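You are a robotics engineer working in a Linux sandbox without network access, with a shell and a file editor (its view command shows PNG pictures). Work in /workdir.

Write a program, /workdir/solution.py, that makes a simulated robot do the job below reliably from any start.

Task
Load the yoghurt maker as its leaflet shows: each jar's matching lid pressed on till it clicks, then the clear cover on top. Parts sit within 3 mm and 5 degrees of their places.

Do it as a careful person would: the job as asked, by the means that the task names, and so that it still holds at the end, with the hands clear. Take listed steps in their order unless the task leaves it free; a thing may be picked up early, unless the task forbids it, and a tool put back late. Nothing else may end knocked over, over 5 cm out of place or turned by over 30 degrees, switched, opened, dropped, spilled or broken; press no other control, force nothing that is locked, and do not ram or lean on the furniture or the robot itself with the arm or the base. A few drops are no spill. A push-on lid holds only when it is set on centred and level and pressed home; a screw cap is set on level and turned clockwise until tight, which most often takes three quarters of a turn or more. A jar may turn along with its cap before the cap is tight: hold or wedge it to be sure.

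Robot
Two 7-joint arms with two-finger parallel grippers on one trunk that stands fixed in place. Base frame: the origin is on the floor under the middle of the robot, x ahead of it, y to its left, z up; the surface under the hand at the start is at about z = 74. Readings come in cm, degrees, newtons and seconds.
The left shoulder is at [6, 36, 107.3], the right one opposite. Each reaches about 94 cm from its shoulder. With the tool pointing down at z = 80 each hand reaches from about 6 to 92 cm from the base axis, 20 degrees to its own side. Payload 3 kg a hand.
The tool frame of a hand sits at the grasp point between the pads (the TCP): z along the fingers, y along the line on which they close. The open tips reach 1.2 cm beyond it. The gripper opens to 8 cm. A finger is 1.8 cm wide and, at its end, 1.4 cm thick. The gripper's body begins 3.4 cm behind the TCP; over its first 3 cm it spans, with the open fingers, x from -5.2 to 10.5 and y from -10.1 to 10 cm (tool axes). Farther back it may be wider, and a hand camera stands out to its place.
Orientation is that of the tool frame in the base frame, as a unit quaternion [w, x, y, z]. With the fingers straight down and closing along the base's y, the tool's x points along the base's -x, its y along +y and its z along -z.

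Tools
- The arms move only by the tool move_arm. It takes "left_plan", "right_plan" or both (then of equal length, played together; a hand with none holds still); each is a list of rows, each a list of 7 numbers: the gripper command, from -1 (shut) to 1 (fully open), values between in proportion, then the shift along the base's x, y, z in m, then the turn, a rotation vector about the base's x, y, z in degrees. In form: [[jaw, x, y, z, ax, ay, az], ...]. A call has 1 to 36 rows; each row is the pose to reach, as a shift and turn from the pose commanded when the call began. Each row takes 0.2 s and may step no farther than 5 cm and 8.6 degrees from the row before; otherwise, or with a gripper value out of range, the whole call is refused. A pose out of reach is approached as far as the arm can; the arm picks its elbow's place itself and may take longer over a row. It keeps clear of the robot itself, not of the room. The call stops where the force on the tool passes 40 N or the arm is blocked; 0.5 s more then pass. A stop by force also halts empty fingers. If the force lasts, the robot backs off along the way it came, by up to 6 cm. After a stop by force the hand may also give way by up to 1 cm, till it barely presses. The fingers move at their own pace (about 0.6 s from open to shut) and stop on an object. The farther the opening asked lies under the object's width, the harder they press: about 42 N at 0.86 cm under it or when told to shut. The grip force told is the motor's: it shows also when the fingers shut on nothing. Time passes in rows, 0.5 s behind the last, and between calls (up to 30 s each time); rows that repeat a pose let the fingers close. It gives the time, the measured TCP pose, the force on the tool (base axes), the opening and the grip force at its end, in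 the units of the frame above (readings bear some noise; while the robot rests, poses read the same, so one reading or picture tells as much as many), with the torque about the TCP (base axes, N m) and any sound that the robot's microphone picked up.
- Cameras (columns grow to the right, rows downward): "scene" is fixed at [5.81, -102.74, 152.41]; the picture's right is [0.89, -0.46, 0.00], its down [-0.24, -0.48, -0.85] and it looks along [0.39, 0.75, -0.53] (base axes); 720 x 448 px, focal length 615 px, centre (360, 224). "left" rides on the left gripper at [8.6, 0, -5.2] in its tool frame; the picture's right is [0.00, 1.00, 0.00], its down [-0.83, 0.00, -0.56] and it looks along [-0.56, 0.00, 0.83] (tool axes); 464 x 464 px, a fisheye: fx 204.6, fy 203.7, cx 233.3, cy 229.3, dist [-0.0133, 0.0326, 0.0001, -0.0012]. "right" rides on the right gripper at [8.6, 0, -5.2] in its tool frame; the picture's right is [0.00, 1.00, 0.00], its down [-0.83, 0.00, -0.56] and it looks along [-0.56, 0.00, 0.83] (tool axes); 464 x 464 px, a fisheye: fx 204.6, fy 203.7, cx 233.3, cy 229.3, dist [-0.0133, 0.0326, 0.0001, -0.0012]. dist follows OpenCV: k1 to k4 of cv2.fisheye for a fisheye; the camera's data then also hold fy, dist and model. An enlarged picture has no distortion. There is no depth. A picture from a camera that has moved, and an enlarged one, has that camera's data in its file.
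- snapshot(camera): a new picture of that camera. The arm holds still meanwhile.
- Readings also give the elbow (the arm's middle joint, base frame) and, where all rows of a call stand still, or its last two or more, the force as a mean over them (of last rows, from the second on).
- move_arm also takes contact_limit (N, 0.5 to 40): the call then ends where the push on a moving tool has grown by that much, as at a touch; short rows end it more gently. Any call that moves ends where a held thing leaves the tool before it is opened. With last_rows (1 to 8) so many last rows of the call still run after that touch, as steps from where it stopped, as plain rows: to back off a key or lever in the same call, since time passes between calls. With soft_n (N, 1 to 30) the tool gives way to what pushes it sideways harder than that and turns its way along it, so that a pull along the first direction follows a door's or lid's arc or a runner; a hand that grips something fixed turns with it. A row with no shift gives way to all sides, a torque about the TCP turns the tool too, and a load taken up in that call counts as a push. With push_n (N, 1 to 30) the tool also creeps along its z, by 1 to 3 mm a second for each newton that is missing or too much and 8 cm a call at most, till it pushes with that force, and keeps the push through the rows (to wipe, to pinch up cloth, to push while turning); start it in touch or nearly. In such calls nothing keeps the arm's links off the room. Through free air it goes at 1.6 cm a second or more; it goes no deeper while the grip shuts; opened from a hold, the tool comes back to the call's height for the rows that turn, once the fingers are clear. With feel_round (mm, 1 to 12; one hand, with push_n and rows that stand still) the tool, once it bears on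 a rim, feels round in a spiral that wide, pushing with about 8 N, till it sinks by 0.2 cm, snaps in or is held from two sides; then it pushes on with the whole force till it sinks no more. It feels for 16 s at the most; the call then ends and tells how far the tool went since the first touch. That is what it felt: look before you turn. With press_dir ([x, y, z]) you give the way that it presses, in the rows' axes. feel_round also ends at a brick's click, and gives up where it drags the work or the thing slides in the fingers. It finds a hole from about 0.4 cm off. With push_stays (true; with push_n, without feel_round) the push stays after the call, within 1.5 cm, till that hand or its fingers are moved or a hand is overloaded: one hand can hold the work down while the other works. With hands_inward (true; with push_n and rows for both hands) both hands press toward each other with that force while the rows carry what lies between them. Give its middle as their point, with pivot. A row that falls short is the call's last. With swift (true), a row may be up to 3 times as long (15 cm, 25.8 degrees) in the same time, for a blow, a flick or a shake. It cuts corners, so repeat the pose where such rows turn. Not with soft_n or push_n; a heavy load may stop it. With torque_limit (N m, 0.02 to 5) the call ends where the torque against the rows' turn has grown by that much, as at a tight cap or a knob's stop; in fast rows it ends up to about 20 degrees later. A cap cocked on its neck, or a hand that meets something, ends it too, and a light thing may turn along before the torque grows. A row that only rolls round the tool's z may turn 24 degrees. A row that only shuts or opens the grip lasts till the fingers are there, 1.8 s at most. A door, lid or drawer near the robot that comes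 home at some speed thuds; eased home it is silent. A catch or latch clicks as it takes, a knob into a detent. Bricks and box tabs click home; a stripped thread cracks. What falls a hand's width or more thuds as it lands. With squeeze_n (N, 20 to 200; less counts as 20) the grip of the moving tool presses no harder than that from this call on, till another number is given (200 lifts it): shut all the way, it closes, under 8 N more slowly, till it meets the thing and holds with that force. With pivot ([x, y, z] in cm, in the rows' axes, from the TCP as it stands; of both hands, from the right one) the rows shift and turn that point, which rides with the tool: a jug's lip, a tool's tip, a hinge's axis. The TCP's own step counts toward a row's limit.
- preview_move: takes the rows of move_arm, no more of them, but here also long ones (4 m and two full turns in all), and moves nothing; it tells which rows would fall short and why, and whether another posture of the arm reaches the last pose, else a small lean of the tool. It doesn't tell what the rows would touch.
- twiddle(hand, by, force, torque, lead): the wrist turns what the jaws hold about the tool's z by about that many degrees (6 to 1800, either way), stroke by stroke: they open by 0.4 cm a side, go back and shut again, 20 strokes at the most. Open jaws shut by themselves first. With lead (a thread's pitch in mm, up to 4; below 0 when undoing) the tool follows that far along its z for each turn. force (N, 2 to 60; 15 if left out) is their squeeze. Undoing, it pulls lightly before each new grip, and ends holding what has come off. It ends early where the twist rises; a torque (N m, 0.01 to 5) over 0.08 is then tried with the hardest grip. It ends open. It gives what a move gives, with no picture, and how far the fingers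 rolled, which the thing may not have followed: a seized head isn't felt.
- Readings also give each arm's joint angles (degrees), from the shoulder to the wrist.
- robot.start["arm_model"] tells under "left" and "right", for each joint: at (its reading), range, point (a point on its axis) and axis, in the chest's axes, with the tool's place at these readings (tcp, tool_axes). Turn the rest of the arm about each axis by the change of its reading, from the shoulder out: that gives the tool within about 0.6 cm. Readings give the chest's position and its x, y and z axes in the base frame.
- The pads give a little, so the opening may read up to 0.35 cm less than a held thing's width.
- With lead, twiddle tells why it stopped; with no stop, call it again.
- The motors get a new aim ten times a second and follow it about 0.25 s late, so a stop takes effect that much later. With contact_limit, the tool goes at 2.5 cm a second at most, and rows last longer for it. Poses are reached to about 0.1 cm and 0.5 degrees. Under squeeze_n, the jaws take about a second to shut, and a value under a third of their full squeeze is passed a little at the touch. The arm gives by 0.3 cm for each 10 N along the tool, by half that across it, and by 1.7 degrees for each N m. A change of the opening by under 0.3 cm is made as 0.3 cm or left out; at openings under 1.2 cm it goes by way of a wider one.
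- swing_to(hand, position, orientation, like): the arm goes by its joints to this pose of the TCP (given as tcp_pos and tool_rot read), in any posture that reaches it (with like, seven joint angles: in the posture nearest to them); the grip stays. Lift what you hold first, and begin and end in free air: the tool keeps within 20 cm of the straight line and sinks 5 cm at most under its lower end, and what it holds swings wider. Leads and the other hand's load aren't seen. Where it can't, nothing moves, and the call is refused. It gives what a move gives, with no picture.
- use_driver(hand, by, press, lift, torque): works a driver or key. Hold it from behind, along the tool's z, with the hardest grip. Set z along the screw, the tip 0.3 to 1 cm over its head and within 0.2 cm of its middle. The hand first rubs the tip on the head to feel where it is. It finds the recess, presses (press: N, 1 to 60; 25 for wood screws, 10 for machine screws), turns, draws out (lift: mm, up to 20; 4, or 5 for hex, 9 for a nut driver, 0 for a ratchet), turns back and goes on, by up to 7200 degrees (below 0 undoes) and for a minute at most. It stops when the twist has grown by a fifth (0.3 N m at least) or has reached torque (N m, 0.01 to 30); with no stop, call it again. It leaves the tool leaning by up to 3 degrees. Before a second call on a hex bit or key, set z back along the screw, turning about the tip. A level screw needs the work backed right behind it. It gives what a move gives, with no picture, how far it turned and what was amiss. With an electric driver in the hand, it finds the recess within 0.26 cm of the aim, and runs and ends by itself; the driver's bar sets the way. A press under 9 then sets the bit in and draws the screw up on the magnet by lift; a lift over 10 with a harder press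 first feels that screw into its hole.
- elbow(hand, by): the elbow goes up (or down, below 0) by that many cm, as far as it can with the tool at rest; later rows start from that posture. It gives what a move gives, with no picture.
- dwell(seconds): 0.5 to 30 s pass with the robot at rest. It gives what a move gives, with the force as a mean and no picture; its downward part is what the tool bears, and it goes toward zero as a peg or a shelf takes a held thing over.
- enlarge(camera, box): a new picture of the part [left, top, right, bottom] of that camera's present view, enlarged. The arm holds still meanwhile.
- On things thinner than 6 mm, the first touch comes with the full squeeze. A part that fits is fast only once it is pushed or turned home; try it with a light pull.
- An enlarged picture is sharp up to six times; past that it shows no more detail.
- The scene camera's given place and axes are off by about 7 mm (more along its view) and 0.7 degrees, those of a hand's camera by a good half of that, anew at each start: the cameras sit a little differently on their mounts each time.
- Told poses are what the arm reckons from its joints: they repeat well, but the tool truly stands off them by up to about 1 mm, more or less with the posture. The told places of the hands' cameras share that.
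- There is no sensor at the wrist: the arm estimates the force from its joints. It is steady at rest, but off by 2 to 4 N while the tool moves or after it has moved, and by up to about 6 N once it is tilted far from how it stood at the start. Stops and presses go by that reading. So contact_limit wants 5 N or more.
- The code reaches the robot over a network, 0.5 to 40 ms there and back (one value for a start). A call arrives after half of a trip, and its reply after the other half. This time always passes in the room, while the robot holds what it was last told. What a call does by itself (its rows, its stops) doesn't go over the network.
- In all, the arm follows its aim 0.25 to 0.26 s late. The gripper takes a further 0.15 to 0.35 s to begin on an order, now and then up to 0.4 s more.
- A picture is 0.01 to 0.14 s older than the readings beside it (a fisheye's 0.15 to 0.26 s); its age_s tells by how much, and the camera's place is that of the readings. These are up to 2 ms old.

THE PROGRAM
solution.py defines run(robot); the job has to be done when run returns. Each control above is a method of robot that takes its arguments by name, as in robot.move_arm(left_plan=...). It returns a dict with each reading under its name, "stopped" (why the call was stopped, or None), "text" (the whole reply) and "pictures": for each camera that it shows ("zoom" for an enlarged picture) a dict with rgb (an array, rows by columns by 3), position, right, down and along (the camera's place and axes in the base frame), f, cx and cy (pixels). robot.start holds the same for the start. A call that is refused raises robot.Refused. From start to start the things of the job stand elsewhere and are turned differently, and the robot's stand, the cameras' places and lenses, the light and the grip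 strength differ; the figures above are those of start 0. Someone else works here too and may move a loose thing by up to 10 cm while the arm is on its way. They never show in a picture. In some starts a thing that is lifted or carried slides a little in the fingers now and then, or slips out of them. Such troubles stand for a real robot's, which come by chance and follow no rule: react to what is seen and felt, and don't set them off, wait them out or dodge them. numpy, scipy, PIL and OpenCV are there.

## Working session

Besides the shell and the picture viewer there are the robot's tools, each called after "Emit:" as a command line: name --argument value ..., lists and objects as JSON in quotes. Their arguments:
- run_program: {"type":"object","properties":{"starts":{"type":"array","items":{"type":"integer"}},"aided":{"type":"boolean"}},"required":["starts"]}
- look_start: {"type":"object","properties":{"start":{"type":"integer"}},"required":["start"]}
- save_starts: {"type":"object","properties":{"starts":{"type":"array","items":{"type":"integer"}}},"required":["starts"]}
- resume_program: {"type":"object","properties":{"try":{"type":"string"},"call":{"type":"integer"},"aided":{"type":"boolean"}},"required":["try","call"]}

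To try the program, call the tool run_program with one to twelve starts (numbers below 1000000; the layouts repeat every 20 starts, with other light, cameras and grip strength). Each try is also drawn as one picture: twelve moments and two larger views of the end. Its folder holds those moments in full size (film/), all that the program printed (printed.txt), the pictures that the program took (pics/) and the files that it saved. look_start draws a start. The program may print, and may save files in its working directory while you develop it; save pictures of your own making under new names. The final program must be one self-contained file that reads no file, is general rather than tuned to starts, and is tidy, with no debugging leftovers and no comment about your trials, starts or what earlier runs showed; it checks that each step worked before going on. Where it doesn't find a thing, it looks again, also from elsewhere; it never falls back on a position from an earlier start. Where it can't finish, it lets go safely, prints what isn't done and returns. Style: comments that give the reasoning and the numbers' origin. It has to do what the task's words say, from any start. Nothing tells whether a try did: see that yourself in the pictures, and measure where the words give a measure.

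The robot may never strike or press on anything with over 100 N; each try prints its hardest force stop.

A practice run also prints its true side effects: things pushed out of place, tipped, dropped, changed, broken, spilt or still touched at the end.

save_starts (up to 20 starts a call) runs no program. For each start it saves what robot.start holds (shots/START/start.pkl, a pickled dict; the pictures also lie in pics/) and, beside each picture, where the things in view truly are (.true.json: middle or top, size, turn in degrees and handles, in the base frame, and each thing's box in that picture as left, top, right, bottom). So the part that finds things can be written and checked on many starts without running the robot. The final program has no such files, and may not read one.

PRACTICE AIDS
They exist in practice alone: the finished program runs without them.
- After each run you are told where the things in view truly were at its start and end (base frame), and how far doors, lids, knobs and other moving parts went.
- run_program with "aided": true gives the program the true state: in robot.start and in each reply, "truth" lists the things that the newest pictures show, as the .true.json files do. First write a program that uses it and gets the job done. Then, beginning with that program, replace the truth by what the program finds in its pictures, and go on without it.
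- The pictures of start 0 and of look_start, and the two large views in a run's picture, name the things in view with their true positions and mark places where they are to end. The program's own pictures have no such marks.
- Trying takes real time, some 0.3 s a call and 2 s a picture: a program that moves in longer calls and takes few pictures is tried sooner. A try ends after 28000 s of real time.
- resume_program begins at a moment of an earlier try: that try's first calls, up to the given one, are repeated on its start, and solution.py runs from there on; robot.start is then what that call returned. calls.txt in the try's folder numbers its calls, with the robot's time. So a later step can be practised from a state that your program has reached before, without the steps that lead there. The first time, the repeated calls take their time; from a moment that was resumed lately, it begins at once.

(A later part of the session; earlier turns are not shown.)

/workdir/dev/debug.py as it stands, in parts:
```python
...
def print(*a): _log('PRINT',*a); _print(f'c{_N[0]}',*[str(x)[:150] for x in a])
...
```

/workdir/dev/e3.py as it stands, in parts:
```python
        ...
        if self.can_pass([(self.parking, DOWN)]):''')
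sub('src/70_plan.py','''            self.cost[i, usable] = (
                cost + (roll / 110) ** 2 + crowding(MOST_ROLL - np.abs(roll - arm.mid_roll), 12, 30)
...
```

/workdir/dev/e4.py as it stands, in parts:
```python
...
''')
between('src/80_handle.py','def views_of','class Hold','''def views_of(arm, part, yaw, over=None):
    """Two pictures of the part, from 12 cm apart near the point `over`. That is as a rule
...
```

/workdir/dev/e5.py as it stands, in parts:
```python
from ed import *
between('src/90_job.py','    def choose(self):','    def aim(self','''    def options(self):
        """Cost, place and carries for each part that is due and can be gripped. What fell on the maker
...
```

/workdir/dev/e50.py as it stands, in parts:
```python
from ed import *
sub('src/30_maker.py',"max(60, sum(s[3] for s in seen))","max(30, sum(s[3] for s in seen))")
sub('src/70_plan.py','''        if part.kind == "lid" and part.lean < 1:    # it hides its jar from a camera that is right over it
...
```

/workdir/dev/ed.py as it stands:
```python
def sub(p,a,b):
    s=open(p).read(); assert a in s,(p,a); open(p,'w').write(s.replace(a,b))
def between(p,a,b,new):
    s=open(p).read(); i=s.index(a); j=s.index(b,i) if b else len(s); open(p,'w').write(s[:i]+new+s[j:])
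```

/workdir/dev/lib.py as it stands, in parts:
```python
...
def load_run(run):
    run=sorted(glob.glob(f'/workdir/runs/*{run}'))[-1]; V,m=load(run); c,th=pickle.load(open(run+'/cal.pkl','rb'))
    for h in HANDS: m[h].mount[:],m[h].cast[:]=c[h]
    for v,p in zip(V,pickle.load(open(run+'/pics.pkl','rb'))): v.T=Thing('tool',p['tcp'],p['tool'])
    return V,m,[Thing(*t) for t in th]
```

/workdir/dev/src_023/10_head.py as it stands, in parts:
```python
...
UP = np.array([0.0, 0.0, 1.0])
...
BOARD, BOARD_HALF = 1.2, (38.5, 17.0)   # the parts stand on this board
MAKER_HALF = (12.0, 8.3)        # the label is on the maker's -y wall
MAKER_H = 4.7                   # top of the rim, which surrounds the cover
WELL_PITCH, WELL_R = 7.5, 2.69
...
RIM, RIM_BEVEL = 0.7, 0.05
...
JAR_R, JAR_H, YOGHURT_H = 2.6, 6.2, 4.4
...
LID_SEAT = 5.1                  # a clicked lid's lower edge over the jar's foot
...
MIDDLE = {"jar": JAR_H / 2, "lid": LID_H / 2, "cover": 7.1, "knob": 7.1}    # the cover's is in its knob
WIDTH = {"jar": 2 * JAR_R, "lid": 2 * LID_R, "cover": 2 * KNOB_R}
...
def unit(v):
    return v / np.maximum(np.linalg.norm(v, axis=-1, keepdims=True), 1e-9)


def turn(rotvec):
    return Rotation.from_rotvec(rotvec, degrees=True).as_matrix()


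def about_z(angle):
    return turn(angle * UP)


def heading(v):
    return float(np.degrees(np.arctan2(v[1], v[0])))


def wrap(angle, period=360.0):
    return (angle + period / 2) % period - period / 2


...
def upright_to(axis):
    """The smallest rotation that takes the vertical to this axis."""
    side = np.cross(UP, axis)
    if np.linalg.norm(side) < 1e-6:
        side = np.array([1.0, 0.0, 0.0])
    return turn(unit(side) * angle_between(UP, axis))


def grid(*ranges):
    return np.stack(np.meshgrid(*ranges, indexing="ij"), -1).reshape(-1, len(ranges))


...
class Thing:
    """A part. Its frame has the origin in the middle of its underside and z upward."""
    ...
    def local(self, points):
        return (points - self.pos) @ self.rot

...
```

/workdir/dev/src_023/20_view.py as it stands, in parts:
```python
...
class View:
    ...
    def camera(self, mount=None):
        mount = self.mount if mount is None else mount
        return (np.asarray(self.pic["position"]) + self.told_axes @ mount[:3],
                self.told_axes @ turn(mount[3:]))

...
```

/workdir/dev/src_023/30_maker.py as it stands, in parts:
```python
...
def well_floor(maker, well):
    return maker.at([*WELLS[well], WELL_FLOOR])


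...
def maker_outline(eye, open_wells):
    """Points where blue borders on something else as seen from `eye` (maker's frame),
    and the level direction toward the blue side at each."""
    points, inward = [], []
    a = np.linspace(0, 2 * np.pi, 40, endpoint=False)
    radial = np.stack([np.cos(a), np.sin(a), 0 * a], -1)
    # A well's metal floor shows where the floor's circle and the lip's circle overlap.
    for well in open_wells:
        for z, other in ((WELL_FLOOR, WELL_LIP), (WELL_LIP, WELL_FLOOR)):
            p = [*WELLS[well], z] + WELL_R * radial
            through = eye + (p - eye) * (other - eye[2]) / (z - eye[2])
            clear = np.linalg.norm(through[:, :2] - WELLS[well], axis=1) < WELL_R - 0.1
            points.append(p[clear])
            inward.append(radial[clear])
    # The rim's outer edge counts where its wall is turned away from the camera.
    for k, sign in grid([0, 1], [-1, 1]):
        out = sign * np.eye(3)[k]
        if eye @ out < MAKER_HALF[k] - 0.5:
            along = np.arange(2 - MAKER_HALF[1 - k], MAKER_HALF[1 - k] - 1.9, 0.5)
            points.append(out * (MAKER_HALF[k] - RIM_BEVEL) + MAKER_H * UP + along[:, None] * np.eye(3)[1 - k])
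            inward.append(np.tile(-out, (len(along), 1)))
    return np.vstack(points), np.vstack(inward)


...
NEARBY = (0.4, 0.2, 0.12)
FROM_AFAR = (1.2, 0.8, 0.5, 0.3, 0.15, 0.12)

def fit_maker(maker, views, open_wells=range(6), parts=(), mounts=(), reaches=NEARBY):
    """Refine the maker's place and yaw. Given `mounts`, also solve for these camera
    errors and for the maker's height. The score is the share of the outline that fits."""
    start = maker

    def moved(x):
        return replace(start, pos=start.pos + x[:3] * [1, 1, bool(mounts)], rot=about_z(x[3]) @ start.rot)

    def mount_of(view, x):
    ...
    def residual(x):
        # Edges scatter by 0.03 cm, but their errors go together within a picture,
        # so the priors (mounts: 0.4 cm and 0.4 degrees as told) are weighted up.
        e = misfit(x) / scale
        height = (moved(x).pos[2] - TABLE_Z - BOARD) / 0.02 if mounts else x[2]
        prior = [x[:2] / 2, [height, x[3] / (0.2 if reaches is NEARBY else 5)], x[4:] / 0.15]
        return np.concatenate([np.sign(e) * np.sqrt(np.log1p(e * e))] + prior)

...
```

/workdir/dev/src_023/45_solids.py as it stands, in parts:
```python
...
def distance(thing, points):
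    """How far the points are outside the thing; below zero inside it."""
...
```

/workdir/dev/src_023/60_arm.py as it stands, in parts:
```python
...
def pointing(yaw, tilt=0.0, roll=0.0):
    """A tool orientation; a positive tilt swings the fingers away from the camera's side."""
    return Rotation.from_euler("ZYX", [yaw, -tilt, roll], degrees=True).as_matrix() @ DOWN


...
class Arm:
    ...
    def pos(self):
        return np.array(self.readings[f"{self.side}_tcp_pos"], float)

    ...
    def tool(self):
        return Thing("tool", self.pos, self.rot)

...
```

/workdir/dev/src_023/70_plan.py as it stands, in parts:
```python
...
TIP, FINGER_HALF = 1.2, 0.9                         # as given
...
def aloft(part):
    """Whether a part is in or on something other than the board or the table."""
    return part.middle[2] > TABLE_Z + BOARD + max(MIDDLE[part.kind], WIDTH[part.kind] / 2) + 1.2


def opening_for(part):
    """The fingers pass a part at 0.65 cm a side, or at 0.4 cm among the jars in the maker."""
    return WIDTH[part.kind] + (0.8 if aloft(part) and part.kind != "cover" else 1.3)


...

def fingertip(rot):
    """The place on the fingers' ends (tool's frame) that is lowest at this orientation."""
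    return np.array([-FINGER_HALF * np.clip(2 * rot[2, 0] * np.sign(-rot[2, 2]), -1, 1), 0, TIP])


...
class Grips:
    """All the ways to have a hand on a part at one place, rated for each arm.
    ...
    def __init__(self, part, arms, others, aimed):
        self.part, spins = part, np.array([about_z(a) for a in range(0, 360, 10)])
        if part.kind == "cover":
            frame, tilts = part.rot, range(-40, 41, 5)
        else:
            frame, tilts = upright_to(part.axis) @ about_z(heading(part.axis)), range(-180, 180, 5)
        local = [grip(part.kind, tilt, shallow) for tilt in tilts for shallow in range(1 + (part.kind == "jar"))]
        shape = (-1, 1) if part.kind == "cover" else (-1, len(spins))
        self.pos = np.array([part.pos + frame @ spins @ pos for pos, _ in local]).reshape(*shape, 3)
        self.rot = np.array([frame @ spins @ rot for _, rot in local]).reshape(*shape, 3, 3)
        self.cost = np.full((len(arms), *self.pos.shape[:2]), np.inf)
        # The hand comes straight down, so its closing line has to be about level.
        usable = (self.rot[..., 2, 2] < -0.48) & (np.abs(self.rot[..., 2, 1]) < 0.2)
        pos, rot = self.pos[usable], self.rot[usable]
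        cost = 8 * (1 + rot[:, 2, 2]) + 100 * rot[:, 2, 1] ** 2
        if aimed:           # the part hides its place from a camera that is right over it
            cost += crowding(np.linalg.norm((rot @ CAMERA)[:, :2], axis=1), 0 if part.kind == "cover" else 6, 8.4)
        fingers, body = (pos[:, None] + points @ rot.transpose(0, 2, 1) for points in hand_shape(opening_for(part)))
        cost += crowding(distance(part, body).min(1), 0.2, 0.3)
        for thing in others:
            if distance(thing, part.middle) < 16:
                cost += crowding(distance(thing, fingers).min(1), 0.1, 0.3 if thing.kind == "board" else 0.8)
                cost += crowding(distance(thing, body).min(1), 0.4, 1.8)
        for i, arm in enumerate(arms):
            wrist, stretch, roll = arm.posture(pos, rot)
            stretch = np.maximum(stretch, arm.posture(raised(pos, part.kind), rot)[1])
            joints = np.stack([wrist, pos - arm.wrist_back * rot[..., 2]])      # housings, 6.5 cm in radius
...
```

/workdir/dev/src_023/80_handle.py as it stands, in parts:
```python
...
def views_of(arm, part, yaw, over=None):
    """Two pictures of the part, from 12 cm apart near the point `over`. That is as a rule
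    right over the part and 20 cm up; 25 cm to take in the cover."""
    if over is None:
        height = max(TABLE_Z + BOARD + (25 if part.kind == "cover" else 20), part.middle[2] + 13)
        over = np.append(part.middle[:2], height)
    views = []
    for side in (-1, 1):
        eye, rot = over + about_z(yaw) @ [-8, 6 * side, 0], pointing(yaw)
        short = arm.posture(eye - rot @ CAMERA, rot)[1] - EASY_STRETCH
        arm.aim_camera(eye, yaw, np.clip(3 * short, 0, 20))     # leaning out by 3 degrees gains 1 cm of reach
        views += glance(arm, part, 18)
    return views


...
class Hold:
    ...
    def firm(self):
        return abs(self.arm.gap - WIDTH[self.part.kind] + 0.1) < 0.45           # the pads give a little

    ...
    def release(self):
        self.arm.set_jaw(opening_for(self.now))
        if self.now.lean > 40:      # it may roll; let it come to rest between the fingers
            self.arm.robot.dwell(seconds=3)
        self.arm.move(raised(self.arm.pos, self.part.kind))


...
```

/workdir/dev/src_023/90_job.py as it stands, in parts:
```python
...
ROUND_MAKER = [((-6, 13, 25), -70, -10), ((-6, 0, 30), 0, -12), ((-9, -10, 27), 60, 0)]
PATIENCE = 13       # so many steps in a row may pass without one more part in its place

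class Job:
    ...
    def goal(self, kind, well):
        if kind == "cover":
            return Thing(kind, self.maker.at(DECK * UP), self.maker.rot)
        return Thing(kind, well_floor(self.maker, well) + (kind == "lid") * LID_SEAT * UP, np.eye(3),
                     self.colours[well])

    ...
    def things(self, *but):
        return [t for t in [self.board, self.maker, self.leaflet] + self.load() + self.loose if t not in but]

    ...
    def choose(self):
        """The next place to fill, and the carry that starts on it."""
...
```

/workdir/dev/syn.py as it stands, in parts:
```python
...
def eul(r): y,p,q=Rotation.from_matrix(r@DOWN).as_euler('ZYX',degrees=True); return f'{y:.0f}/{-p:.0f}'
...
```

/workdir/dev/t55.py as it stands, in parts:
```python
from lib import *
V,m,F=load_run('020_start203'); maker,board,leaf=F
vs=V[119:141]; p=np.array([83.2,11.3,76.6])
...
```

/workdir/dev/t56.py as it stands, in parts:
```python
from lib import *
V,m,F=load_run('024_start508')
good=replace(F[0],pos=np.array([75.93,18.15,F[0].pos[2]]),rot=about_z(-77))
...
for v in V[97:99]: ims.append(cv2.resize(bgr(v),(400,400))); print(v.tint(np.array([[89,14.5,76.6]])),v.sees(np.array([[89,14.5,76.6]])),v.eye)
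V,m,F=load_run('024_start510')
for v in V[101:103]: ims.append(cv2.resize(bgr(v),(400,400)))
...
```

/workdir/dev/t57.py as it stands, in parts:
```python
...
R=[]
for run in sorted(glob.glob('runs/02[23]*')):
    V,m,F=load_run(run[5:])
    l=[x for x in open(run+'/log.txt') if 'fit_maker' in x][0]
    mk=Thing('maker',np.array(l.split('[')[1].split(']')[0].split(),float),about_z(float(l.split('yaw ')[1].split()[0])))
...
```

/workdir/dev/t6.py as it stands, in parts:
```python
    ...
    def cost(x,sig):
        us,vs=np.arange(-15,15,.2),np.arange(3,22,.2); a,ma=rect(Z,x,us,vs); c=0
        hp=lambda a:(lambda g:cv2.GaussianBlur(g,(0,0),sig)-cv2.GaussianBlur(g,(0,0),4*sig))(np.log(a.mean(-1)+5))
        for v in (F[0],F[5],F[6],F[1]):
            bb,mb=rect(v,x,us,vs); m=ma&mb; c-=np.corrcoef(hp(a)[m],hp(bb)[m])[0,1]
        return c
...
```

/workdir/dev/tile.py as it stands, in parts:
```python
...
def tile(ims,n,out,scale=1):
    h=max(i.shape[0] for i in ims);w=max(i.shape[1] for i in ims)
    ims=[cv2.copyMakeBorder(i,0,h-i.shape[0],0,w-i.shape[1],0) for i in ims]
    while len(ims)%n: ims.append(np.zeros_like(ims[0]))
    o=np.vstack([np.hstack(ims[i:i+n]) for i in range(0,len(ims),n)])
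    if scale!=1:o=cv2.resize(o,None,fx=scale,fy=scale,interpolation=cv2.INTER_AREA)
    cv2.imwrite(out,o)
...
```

```bash
cd /workdir && cat > dev/e6.py <<'EOF'
from ed import *
between('src/30_maker.py',"    # The rim's outer edge counts","    return np.vstack(points), np.vstack(inward)",'''    # The rim's outer edge counts where its wall is turned away from the camera. Jars may hide all
    # of that, so a full maker needs the other walls' feet too, less sharp, and only beside the label.
    for k, sign in grid([0, 1], [-1, 1]):
        out, along = sign * np.eye(3)[k], np.arange(2 - MAKER_HALF[1 - k], MAKER_HALF[1 - k] - 1.9, 0.5)
        edge = out * (MAKER_HALF[k] - RIM_BEVEL) + along[:, None] * np.eye(3)[1 - k]
        away = eye @ out < MAKER_HALF[k] - 0.5
        points.append(edge + MAKER_H * UP if away else edge[(np.abs(edge[:, 0]) > LABEL_HALF) & (not open_wells)])
        inward.append(np.tile(-out, (len(points[-1]), 1)))
''')
sub('src/10_head.py','''MAKER_HALF = (12.0, 8.3)        # the label is on the maker's -y wall
''','''MAKER_HALF, LABEL_HALF = (12.0, 8.3), 5.7   # the label is on the maker's -y wall
''')
sub('src/80_handle.py','''    views = []
    for side in (-1, 1):
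        eye, rot = over''','''    views, outward = [], heading(over - arm.shoulder)
    if abs(wrap(yaw - outward)) > 90:       # from beyond the part, the camera may not get far enough
        yaw += 180
    for side in (-1, 1):
        eye, rot = over''')
sub('src/90_job.py','PATIENCE = 13 ','PATIENCE = 20 ')
EOF
PYTHONPATH=dev python3 dev/e6.py
cat > dev/t58.py <<'EOF'
from lib import *
import re
def load_of(mk,n=6): return [Thing(k,well_floor(mk,w)+(k=='lid')*LID_SEAT*UP,np.eye(3)) for k in('jar','lid') for w in range(6) if k=='jar' or n==6 or w%2]
V,m,F=load_run('024_start508'); good=replace(F[0],pos=np.array([75.93,18.15,F[0].pos[2]]),rot=about_z(-76.6))
for p in (121,140,159):
    for d in (0,-.6,1.0):
        g=replace(good,pos=good.pos+[d,0,0]); r=fit_maker(g,V[p-4:p],[],load_of(g,3),reaches=FROM_AFAR); print(p,d,r.pos,round(r.score,2),end=' | ')
    print()
for run in sorted(glob.glob('runs/02[23]*')):
    V,m,F=load_run(run[5:]); L=open(run+'/log.txt').readlines()
    l=[x for x in L if 'fit_maker' in x]
    P=lambda l:Thing('maker',np.array(l.split('[')[1].split(']')[0].split(),float),about_z(float(l.split('yaw ')[1].split()[0])))
    a=[L[i-1] for i,x in enumerate(L) if 'aim <cover' in x]
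    if not a: continue
    mk=P(l[0]); p=int(a[0].split()[1][1:]); q=int(l[-1].split()[1][1:])
    r=fit_maker(mk,V[p-1:p],[],load_of(mk)); r2=fit_maker(mk,V[q-2:q],[],load_of(mk))
    print(run[9:],(P(a[0]).pos-mk.pos)[:2],(r.pos-mk.pos)[:2],round(r.score,2),'|',(P(l[-1]).pos-mk.pos)[:2],(r2.pos-mk.pos)[:2],round(r2.score,2))
EOF
python3 dev/t58.py
```

```text
121 0 [75.98 18.15 75.24] 0.83 | 121 -0.6 [75.98 18.15 75.24] 0.81 | 121 1.0 [75.97 18.15 75.24] 0.79 | 
140 0 [76.   18.13 75.24] 0.76 | 140 -0.6 [76.   18.13 75.24] 0.75 | 140 1.0 [76.   18.13 75.24] 0.71 | 
159 0 [75.96 18.15 75.24] 0.81 | 159 -0.6 [75.97 18.14 75.24] 0.83 | 159 1.0 [75.96 18.15 75.24] 0.78 | 
start203 [0.02 0.02] [0.03 0.02] 0.96 | [ 0.02 -0.13] [ 0.   -0.05] 0.54
start216 [ 0.07 -0.04] [ 0.07 -0.05] 0.82 | [-0.01 -0.04] [-0.   -0.04] 0.77
start217 [ 0.03 -0.05] [ 0.02 -0.05] 0.84 | [-0.03 -0.01] [-0.02 -0.01] 0.65
start303 [ 0.   -0.09] [ 0.   -0.13] 0.96 | [-0.05 -0.02] [-0.06 -0.01] 0.79
start307 [-0.06  0.03] [-0.07  0.04] 0.96 | [-0.04 -0.05] [-0.03 -0.05] 0.76
start312 [-0.03  0.09] [-0.02  0.08] 0.86 | [-0.04  0.09] [-0.04  0.08] 0.75
start318 [ 0.35 -0.01] [0.34 0.  ] 0.56 | [ 0.03 -0.03] [ 0.05 -0.04] 0.64
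start219 [0.02 0.01] [0.02 0.01] 0.85 | [0.03 0.02] [0.02 0.02] 0.62
start400 [0.01 0.  ] [-0.09  0.01] 0.88 | [-0.04 -0.05] [-0.03 -0.05] 0.79
start401 [0.04 0.03] [0.03 0.03] 1.0 | [0.15 0.05] [0.15 0.05] 0.81
start402 [0.02 0.01] [0.02 0.02] 0.98 | [ 0.04 -0.05] [ 0.05 -0.06] 0.63
start404 [-0.07  0.05] [0.04 0.04] 0.78 | [-0.05 -0.03] [ 0.02 -0.03] 0.78
start405 [0.01 0.02] [0.   0.01] 0.98 | [ 0.   -0.07] [ 0.01 -0.08] 0.77
start406 [-0.06  0.04] [-0.03  0.05] 0.83 | [-0.05 -0.01] [ 0.01 -0.  ] 0.92
start408 [ 0.04 -0.05] [ 0.04 -0.04] 0.93 | [ 0.07 -0.01] [ 0.06 -0.  ] 0.61
start409 [0.   0.04] [0.04 0.04] 0.98 | [ 0.03 -0.01] [ 0.03 -0.01] 0.81
start410 [0.03 0.01] [-0.01 -0.  ] 0.94 | [0.   0.05] [0.   0.05] 0.85
start411 [-0.01  0.06] [0.05 0.06] 1.0 | [0.02 0.02] [0.03 0.01] 0.71
start413 [-0.05 -0.01] [-0.05 -0.02] 0.97 | [-0.04 -0.08] [-0.03 -0.08] 0.76
```

```bash
cd /workdir && cat > dev/e7.py <<'EOF'
from ed import *
sub('src/30_maker.py','''        prior = [x[:2] / 2, [height, x[3] / (0.2 if reaches is NEARBY else 5)], x[4:] / 0.15]
''','''        prior = [x[[0, 1, 3]] / ((0.05, 0.05, 0.2) if reaches is NEARBY else (2, 2, 5)), [height], x[4:] / 0.15]
''')
between('src/70_plan.py','def opening_for','def fingertip','''def endwise(part, rot):
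    """Whether the jaws close along the part's axis at these orientations of the tool."""
    return np.abs(rot[..., 1] @ part.axis) > 0.7


def width_of(part, rot):
    return np.where(endwise(part, rot), 2 * MIDDLE[part.kind], WIDTH[part.kind])


def opening_for(part, rot):
    """The fingers pass a part at 0.65 cm a side, or at 0.4 cm among the jars in the maker."""
    return width_of(part, rot) + (0.8 if aloft(part) and part.kind != "cover" else 1.3)


def hand_shape(openings):
    """Points on the fingers for each opening, and on the body, its side box and the camera (tool's frame)."""
    finger = np.vstack([grid([-FINGER_HALF, 0, FINGER_HALF], [0, 1.4], [TIP]), grid([-1, 1], [0, 1.9], [-1.0]),
                        grid([-1, 1], [2.7], [-2.6])]) + openings[:, None, None] * [0, 0.5, 0]
    camera = [(x, y, z) for x, z in ((5.0, -7.0), (7.6, -5.9), (9.6, -4.5), (11.0, -6.5)) for y in (-1.3, 1.3)]
    body = np.vstack([grid([-2.1, 0, 2.1], np.linspace(-10.1, 10.1, 13), [-3.4]),
                      grid([-3.2, 3.2], np.linspace(-10.1, 10.1, 9), [-6.4, -10.0]),
                      grid([-2.8, -5.2], [-1.5, 1.5], [-5.3, -9.0]), camera])
    return np.hstack([finger, finger * [1, -1, 1]]), body


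''')
sub('src/70_plan.py','''        shape = (-1, 1) if''','''        if part.kind == "jar":      # one that has rolled up to something is taken endwise, by its rim and foot
            local.append((np.array([JAR_R - 0.9, 0, JAR_H / 2]), turn([90, 0, 0]) @ pointing(0, -90)))
        shape = (-1, 1) if''')
sub('src/70_plan.py','''        fingers, body = (pos[:, None] + points @ rot.transpose(0, 2, 1) for points in hand_shape(opening_for(part)))
''','''        fingers, body = (pos[:, None] + p @ rot.transpose(0, 2, 1) for p in hand_shape(opening_for(part, rot)))
''')
sub('src/70_plan.py','''+ 100 * rot[:, 2, 1] ** 2
''','''+ 100 * rot[:, 2, 1] ** 2 + 5 * endwise(part, rot)
''')
sub('src/80_handle.py','''abs(self.arm.gap - WIDTH[self.part.kind] + 0.1) < 0.45           # the pads give a little''','''abs(self.arm.gap - width_of(self.now, self.arm.rot) + 0.1) < 0.45    # the pads give a little''')
sub('src/80_handle.py','opening_for(self.now)','opening_for(self.now, self.arm.rot)')
sub('src/80_handle.py','opening_for(part)','opening_for(part, rot)')
EOF
PYTHONPATH=dev python3 dev/e7.py; python3 dev/t58.py | grep -E "318|400|401|303"
cat > dev/t59.py <<'EOF'
from syn import *
for run,pos,mid,placed in (('024_start510',[86.86,-9.8,76.55],[85.6,-7,76.6],[0,1,2,3,5]),('020_start203',None,[83.3,11.35,76.6],[4,5])):
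    V,m,F=load_run(run); j=Job(Rb); j.confirmed=lambda cs:cs[0]; j.inspect=lambda t:t
    j.maker,j.board,j.leaflet=F; j.colours=['green']*6; j.placed={('jar',w) for w in placed}
    ax=unit(np.subtract(mid,pos)) if pos else about_z(-17)[:,0]
    j.loose=[Thing('jar',mid-3.1*ax,upright_to(ax),'green',1)]
    for k in range(4):
        try: pl,c=j.choose()
        except Setback as e: print(e); break
        print(c.arm.side,c.pick[0],eul(c.pick[1]),endwise(c.part,c.pick[1]),'->',c.put[0],eul(c.put[1]),c.goal.lean,round(c.cost,1))
        j.loose=[c.goal]
        if c.goal.pos[2]>77 and c.goal.lean<5: break
EOF
python3 dev/t59.py
```

```text
start303 [ 0.   -0.09] [ 0.   -0.13] 0.9 | [-0.05 -0.02] [-0.06 -0.01] 0.79
start318 [ 0.35 -0.01] [ 0.12 -0.01] 0.59 | [ 0.03 -0.03] [ 0.05 -0.04] 0.62
start400 [0.01 0.  ] [-0.08  0.01] 0.81 | [-0.04 -0.05] [-0.03 -0.04] 0.78
start401 [0.04 0.03] [0.03 0.02] 1.0 | [0.15 0.05] [0.15 0.05] 0.81
no jar that is due was found where it can be gripped
no jar that is due was found where it can be gripped
```

```bash
cd /workdir && cat >> dev/t59.py <<'EOF'
    p=j.loose[0]; g=Grips(p,j.arms,j.things(p),False); print(g.cost[:,-1].min(1), g.cost.min())
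    k=g.rot[-1,:,2,2].argmin(); pos,rot=g.pos[-1,k][None],g.rot[-1,k][None]; print(pos,eul(rot[0]))
    fingers, body = (pos[:, None] + q @ rot.transpose(0, 2, 1) for q in hand_shape(opening_for(p, rot)))
    for t in j.things(p): print(t.kind,distance(t,fingers).min().round(2),distance(t,body).min().round(2),end='; ')
EOF
python3 dev/t59.py
```

```text
no jar that is due was found where it can be gripped
[inf inf] inf
[[85.61 -7.03 78.3 ]] 24/0
board 3.08 6.86; maker 5.74 2.98; leaflet 0.46 0.42; jar 15.12 11.68; jar 9.21 2.11; jar 10.89 6.86; jar 17.17 13.07; jar 7.66 4.35; no jar that is due was found where it can be gripped
[inf inf] inf
[[83.3  11.35 78.3 ]] -107/0
board 1.87 6.47; maker 2.08 1.79; leaflet -0.17 -2.0; jar 11.75 7.21; jar 4.49 0.83; 
```

```bash
cd /workdir && ls && wc -l src/*.py && cat dev/build.sh && cat src/10_head.py
```

```text
dev
pics
runs
shots
solution.py
src
start0
  118 src/10_head.py
  108 src/20_view.py
  142 src/30_maker.py
  132 src/40_outline.py
   43 src/45_solids.py
  215 src/50_search.py
  205 src/60_arm.py
  185 src/70_plan.py
  150 src/80_handle.py
  352 src/90_job.py
 1650 total
#!/bin/sh
# usage: dev/build.sh [final]   (default: with logging wrapper; extra python lines may follow in $EXTRA)
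cd /workdir
if [ "$1" = final ]; then cat src/*.py > solution.py; else cat src/*.py dev/debug.py > solution.py; echo "$EXTRA" >> solution.py; fi
python3 -B -c "import solution" && wc -l solution.py
"""Load the yoghurt maker as its leaflet shows: jars, then lids, then the cover.

Lengths are in cm, angles in degrees, forces in newtons, all in the base frame.
"""
from collections import Counter
from contextlib import suppress
from dataclasses import dataclass, replace
from itertools import product

import cv2
import numpy as np
from scipy.optimize import least_squares
from scipy.spatial.transform import Rotation

UP = np.array([0.0, 0.0, 1.0])
OVER = np.diag([1.0, -1.0, -1.0])       # turns a thing upside down
HANDS = ("left", "right")
COLOURS = ("white", "pink", "green")

# Sizes of the parts, measured in close-ups from calibrated hand cameras.
TABLE_Z = 74.0                  # given with the task
BOARD, BOARD_HALF = 1.2, (38.5, 17.0)   # the parts stand on this board
MAKER_HALF, LABEL_HALF = (12.0, 8.3), 5.7   # the label is on the maker's -y wall
MAKER_H = 4.7                   # top of the rim, which surrounds the cover
WELL_PITCH, WELL_R = 7.5, 2.69
WELL_FLOOR, WELL_LIP = 2.2, 3.85    # the lip is where the well's chamfer ends
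RIM, RIM_BEVEL = 0.7, 0.05
DECK = 4.0                      # the cover stands on this
JAR_R, JAR_H, YOGHURT_H = 2.6, 6.2, 4.4
LID_R, LID_H = 2.8, 1.3
LID_SEAT = 5.1                  # a clicked lid's lower edge over the jar's foot
COVER_HALF, COVER_H = (11.2, 7.5), 5.5
COVER_WALL, COVER_ROUND = 0.25, 0.6
KNOB_R, KNOB_TOP = 1.4, 7.8
# The leaflet's frame lies in its sheet, in the middle of the half-size "from above" drawing.
SHEET_MIDDLE, SHEET_HALF = (-13.7, 8.65), (21.0, 15.25)
SHEET_SLOPE, DRAWING_Z = 58.5, 6.0
MIDDLE = {"jar": JAR_H / 2, "lid": LID_H / 2, "cover": 7.1, "knob": 7.1}    # the cover's is in its knob
WIDTH = {"jar": 2 * JAR_R, "lid": 2 * LID_R, "cover": 2 * KNOB_R}

CAMERA = (8.6, 0.0, -5.2)       # a hand camera's place in the tool's frame, as given


# ---------------------------------------------------------------- geometry

def unit(v):
    return v / np.maximum(np.linalg.norm(v, axis=-1, keepdims=True), 1e-9)


def turn(rotvec):
    return Rotation.from_rotvec(rotvec, degrees=True).as_matrix()


def about_z(angle):
    return turn(angle * UP)


def heading(v):
    return float(np.degrees(np.arctan2(v[1], v[0])))


def wrap(angle, period=360.0):
    return (angle + period / 2) % period - period / 2


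def angle_between(a, b):
    return float(np.degrees(np.arccos(np.clip(unit(a) @ unit(b), -1, 1))))


def upright_to(axis):
    """The smallest rotation that takes the vertical to this axis."""
    side = np.cross(UP, axis)
    if np.linalg.norm(side) < 1e-6:
        side = np.array([1.0, 0.0, 0.0])
    return turn(unit(side) * angle_between(UP, axis))


def grid(*ranges):
    return np.stack(np.meshgrid(*ranges, indexing="ij"), -1).reshape(-1, len(ranges))


@dataclass(eq=False)
class Thing:
    """A part. Its frame has the origin in the middle of its underside and z upward."""
    kind: str                   # jar, lid, cover, maker or leaflet
    pos: np.ndarray
    rot: np.ndarray
    colour: str = ""
    score: float = 0.0          # how well its outline matched the pictures

    @property
    def axis(self):
        return self.rot[:, 2]

    @property
    def lean(self):
        return angle_between(self.axis, UP)

    @property
    def middle(self):
        return self.pos + MIDDLE.get(self.kind, 0.0) * self.axis

    @property
    def name(self):
        return f"{self.colour} {self.kind}".strip()

    def at(self, local):
        return self.pos + np.asarray(local, float) @ self.rot.T

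    def local(self, points):
        return (points - self.pos) @ self.rot

    def carry(self, other):
        """`other`, given in this thing's frame, in the frame that this thing is given in."""
        return replace(other, pos=self.at(other.pos), rot=self.rot @ other.rot)

    def inverse(self):
        return replace(self, pos=-self.pos @ self.rot, rot=self.rot.T)
```

```bash
cd /workdir && cat src/70_plan.py && cat dev/t59.py
```

```text
# ---------------------------------------------------------------- planning grips

TIP, FINGER_HALF = 1.2, 0.9                         # as given
# At these heights of the TCP a held part passes 3 cm over the lidded jars.
CARRY_Z = {kind: TABLE_Z + BOARD + z for kind, z in (("jar", 16.0), ("lid", 14.0), ("cover", 18.7))}
REGRIP_COST = 12.0


def aloft(part):
    """Whether a part is in or on something other than the board or the table."""
    return part.middle[2] > TABLE_Z + BOARD + max(MIDDLE[part.kind], WIDTH[part.kind] / 2) + 1.2


def endwise(part, rot):
    """Whether the jaws close along the part's axis at these orientations of the tool."""
    return np.abs(rot[..., 1] @ part.axis) > 0.7


def width_of(part, rot):
    return np.where(endwise(part, rot), 2 * MIDDLE[part.kind], WIDTH[part.kind])


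def opening_for(part, rot):
    """The fingers pass a part at 0.65 cm a side, or at 0.4 cm among the jars in the maker."""
    return width_of(part, rot) + (0.8 if aloft(part) and part.kind != "cover" else 1.3)


def hand_shape(openings):
    """Points on the fingers for each opening, and on the body, its side box and the camera (tool's frame)."""
    finger = np.vstack([grid([-FINGER_HALF, 0, FINGER_HALF], [0, 1.4], [TIP]), grid([-1, 1], [0, 1.9], [-1.0]),
                        grid([-1, 1], [2.7], [-2.6])]) + openings[:, None, None] * [0, 0.5, 0]
    camera = [(x, y, z) for x, z in ((5.0, -7.0), (7.6, -5.9), (9.6, -4.5), (11.0, -6.5)) for y in (-1.3, 1.3)]
    body = np.vstack([grid([-2.1, 0, 2.1], np.linspace(-10.1, 10.1, 13), [-3.4]),
                      grid([-3.2, 3.2], np.linspace(-10.1, 10.1, 9), [-6.4, -10.0]),
                      grid([-2.8, -5.2], [-1.5, 1.5], [-5.3, -9.0]), camera])
    return np.hstack([finger, finger * [1, -1, 1]]), body


def fingertip(rot):
    """The place on the fingers' ends (tool's frame) that is lowest at this orientation."""
    return np.array([-FINGER_HALF * np.clip(2 * rot[2, 0] * np.sign(-rot[2, 2]), -1, 1), 0, TIP])


def grip(kind, tilt, shallow):
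    """The tool's pose in a part's frame, gripping across it, tilted about the closing line."""
    rot = pointing(0, tilt)
    cos, sin = -rot[2, 2], abs(rot[2, 0])
    if kind == "jar":
        # Near the end that faces the hand, and no deeper than leaves 0.5 cm to the hand's body.
        # In a shallow grip, for want of room, the fingertips pass its axis by just 0.5 cm.
        up = 1.1 * np.clip(2.5 * cos, -1, 1)
        back = max(shallow * (TIP - 0.5), (JAR_H / 2 - abs(up)) * abs(cos) + JAR_R * sin - 2.9)
        return (JAR_H / 2 + up) * UP - back * rot[:, 2], rot
    # Lid and knob are low: the fingers' lowest edge stays 0.3 cm over what they stand on.
    tip = fingertip(rot)
    z = 0.3 + (FINGER_HALF - abs(tip[0])) * sin
    z = COVER_H + z if kind == "cover" else z if cos > 0 else LID_H - z
    return z * UP - rot @ tip, rot


def raised(pos, kind):
    return np.where(UP > 0, np.maximum(CARRY_Z[kind], pos + 3), pos)


def crowding(room, least, ample):
    return np.where(room < least, np.inf, 3 * np.maximum((ample - room) / (ample - least), 0) ** 2)


def likeness(tool, pos, rot):
    """1 for poses straight over or under the tool's, fading within 5 cm and 30 degrees."""
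    aside = np.linalg.norm((pos - tool.pos)[:, :2], axis=1)
    return np.exp(-(aside / 5) ** 2 - (np.linalg.norm(rotvec(rot @ tool.rot.T), axis=1) / 30) ** 2)


class Grips:
    """All the ways to have a hand on a part at one place, rated for each arm.

    `cost` is indexed by arm, by hold (what stays the same while the part is carried)
    and by spin (what a round part leaves free at each place)."""

    def __init__(self, part, arms, others, aimed):
        self.part, spins = part, np.array([about_z(a) for a in range(0, 360, 10)])
        if part.kind == "cover":
            frame, tilts = part.rot, range(-40, 41, 5)
        else:
            frame, tilts = upright_to(part.axis) @ about_z(heading(part.axis)), range(-180, 180, 5)
        local = [grip(part.kind, tilt, shallow) for tilt in tilts for shallow in range(1 + (part.kind == "jar"))]
        if part.kind == "jar":      # one that has rolled up to something is taken endwise, by its rim and foot
            local.append((np.array([JAR_R - 0.9, 0, JAR_H / 2]), turn([90, 0, 0]) @ pointing(0, -90)))
        shape = (-1, 1) if part.kind == "cover" else (-1, len(spins))
        self.pos = np.array([part.pos + frame @ spins @ pos for pos, _ in local]).reshape(*shape, 3)
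        self.rot = np.array([frame @ spins @ rot for _, rot in local]).reshape(*shape, 3, 3)
        self.cost = np.full((len(arms), *self.pos.shape[:2]), np.inf)
        # The hand comes straight down, so its closing line has to be about level.
        usable = (self.rot[..., 2, 2] < -0.48) & (np.abs(self.rot[..., 2, 1]) < 0.2)
        pos, rot = self.pos[usable], self.rot[usable]
        cost = 8 * (1 + rot[:, 2, 2]) + 100 * rot[:, 2, 1] ** 2 + 5 * endwise(part, rot)
        if aimed:           # the part hides its place from a camera that is right over it
            cost += crowding(np.linalg.norm((rot @ CAMERA)[:, :2], axis=1), 0 if part.kind == "cover" else 6, 8.4)
        fingers, body = (pos[:, None] + p @ rot.transpose(0, 2, 1) for p in hand_shape(opening_for(part, rot)))
        cost += crowding(distance(part, body).min(1), 0.2, 0.3)
        for thing in others:
            if distance(thing, part.middle) < 16:
                cost += crowding(distance(thing, fingers).min(1), 0.1, 0.3 if thing.kind == "board" else 0.8)
                cost += crowding(distance(thing, body).min(1), 0.4, 1.8)
        for i, arm in enumerate(arms):
            wrist, stretch, roll = arm.posture(pos, rot)
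            stretch = np.maximum(stretch, arm.posture(raised(pos, part.kind), rot)[1])
            joints = np.stack([wrist, pos - arm.wrist_back * rot[..., 2]])      # housings, 6.5 cm in radius
            # Far across the chest, the arm has to swing its elbow out round the robot's own head.
            across = np.degrees(np.arctan2(arm.sign * (arm.shoulder[1] - wrist[:, 1]), wrist[:, 0] - arm.shoulder[0]))
            self.cost[i, usable] = (
                cost + (roll / 110) ** 2 + crowding(MOST_ROLL - np.abs(roll - arm.mid_roll), 12, 30)
                + (np.maximum(across - 50, 0) / 8) ** 2
                + crowding(arm.bend(wrist, rot) - LEAST_BEND, 10, 40)
                + sum(5 * likeness(mishap, pos, rot) for mishap in arm.mishaps)
                + crowding(FULL_STRETCH - stretch, 0, 4.5) + crowding(stretch, 24, 34)
                + crowding(np.linalg.norm((pos - arms[1 - i].parking)[:, :2], axis=1), 15, 24)
                + crowding(np.min([distance(t, joints) for t in others], (0, 1)), 7.5, 10))
        if part.kind == "jar":
            self.cost[:, 1::2] += 2.5       # the shallow holds

    def pose(self, arm, hold):
        spin = self.cost[arm, hold].argmin()
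        return self.pos[hold, spin], self.rot[hold, spin]


@dataclass(eq=False)
class Carry:
    """One arm takes `part` at the tool pose `pick` and leaves it as `goal` at the pose `put`."""
    arm: Arm
    part: Thing
    goal: Thing
    pick: tuple
    put: tuple
    cost: float

    def waypoints(self):
        over_pick, over_put = ((raised(pos, self.part.kind), rot) for pos, rot in (self.pick, self.put))
        return [over_pick, self.pick, over_pick, over_put, self.put]


def plan_carries(part, goal, stops, arms, others):
    """The first carries of the cheapest ways to the goal, the best one first.

    Where no single hold serves at both ends, as for a tipped jar or a part that only
    the other arm reaches, the way leads over up to three of the `stops`."""
    places = [Grips(t, arms, others, t is goal) for t in [part, goal] + stops]
    holds = np.array([p.cost.min(2) for p in places])
    hop = (holds[:, None] + holds).min((2, 3)) + REGRIP_COST
    onward = np.where(np.arange(len(places)) == 1, 0.0, np.inf)
    for _ in range(3):
        onward[2:] = (hop + onward).min(1)[2:]
    total = holds[0] + holds + onward[:, None, None]
    carries = []
    for best in np.argsort(total, axis=None)[:25]:
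        place, i, hold = np.unravel_index(best, total.shape)
        if np.isinf(total[place, i, hold]):
            break
        carries.append(Carry(arms[i], part, places[place].part, places[0].pose(i, hold),
                             places[place].pose(i, hold), total[place, i, hold]))
    return carries


def free_stops(part, board, others):
    """Poses in which the part could wait at a few roomy spots on the board: standing and,
    if it is tipped that far now, lying in eight directions or upside down."""
    ways = [(0, 0, MIDDLE[part.kind]), (0, 180, MIDDLE[part.kind])]
    ways += [(yaw, 90, WIDTH[part.kind] / 2) for yaw in range(0, 360, 45)]
    spots = on_ground(board.at(area(0 * UP, np.subtract(BOARD_HALF, 6), 1.5)), board)
    room = np.min([distance(t, spots + 0.5 * UP) for t in others if t is not board], 0)
    worth = np.where(room > 4.5, np.minimum(room, 11) - np.abs(spots[:, 1]) / 10 - spots[:, 0] / 10, -np.inf)
    stops = []
    for _ in range(3):
        if np.isinf(worth.max()):
            break
        spot = spots[worth.argmax()]
        worth[np.linalg.norm(spots - spot, axis=1) < 12] = -np.inf
        for yaw, lean, height in ways:
            rot = about_z(yaw) @ turn([0, lean, 0])
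            if lean < part.lean + 50:
                stops.append(replace(part, pos=spot + height * UP - MIDDLE[part.kind] * rot[:, 2], rot=rot))
    return stops
from syn import *
for run,pos,mid,placed in (('024_start510',[86.86,-9.8,76.55],[85.6,-7,76.6],[0,1,2,3,5]),('020_start203',None,[83.3,11.35,76.6],[4,5])):
    V,m,F=load_run(run); j=Job(Rb); j.confirmed=lambda cs:cs[0]; j.inspect=lambda t:t
    j.maker,j.board,j.leaflet=F; j.colours=['green']*6; j.placed={('jar',w) for w in placed}
    ax=unit(np.subtract(mid,pos)) if pos else about_z(-17)[:,0]
    j.loose=[Thing('jar',mid-3.1*ax,upright_to(ax),'green',1)]
    for k in range(4):
        try: pl,c=j.choose()
        except Setback as e: print(e); break
        print(c.arm.side,c.pick[0],eul(c.pick[1]),endwise(c.part,c.pick[1]),'->',c.put[0],eul(c.put[1]),c.goal.lean,round(c.cost,1))
        j.loose=[c.goal]
        if c.goal.pos[2]>77 and c.goal.lean<5: break
    p=j.loose[0]; g=Grips(p,j.arms,j.things(p),False); print(g.cost[:,-1].min(1), g.cost.min())
    k=g.rot[-1,:,2,2].argmin(); pos,rot=g.pos[-1,k][None],g.rot[-1,k][None]; print(pos,eul(rot[0]))
    fingers, body = (pos[:, None] + q @ rot.transpose(0, 2, 1) for q in hand_shape(opening_for(p, rot)))
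    for t in j.things(p): print(t.kind,distance(t,fingers).min().round(2),distance(t,body).min().round(2),end='; ')
```

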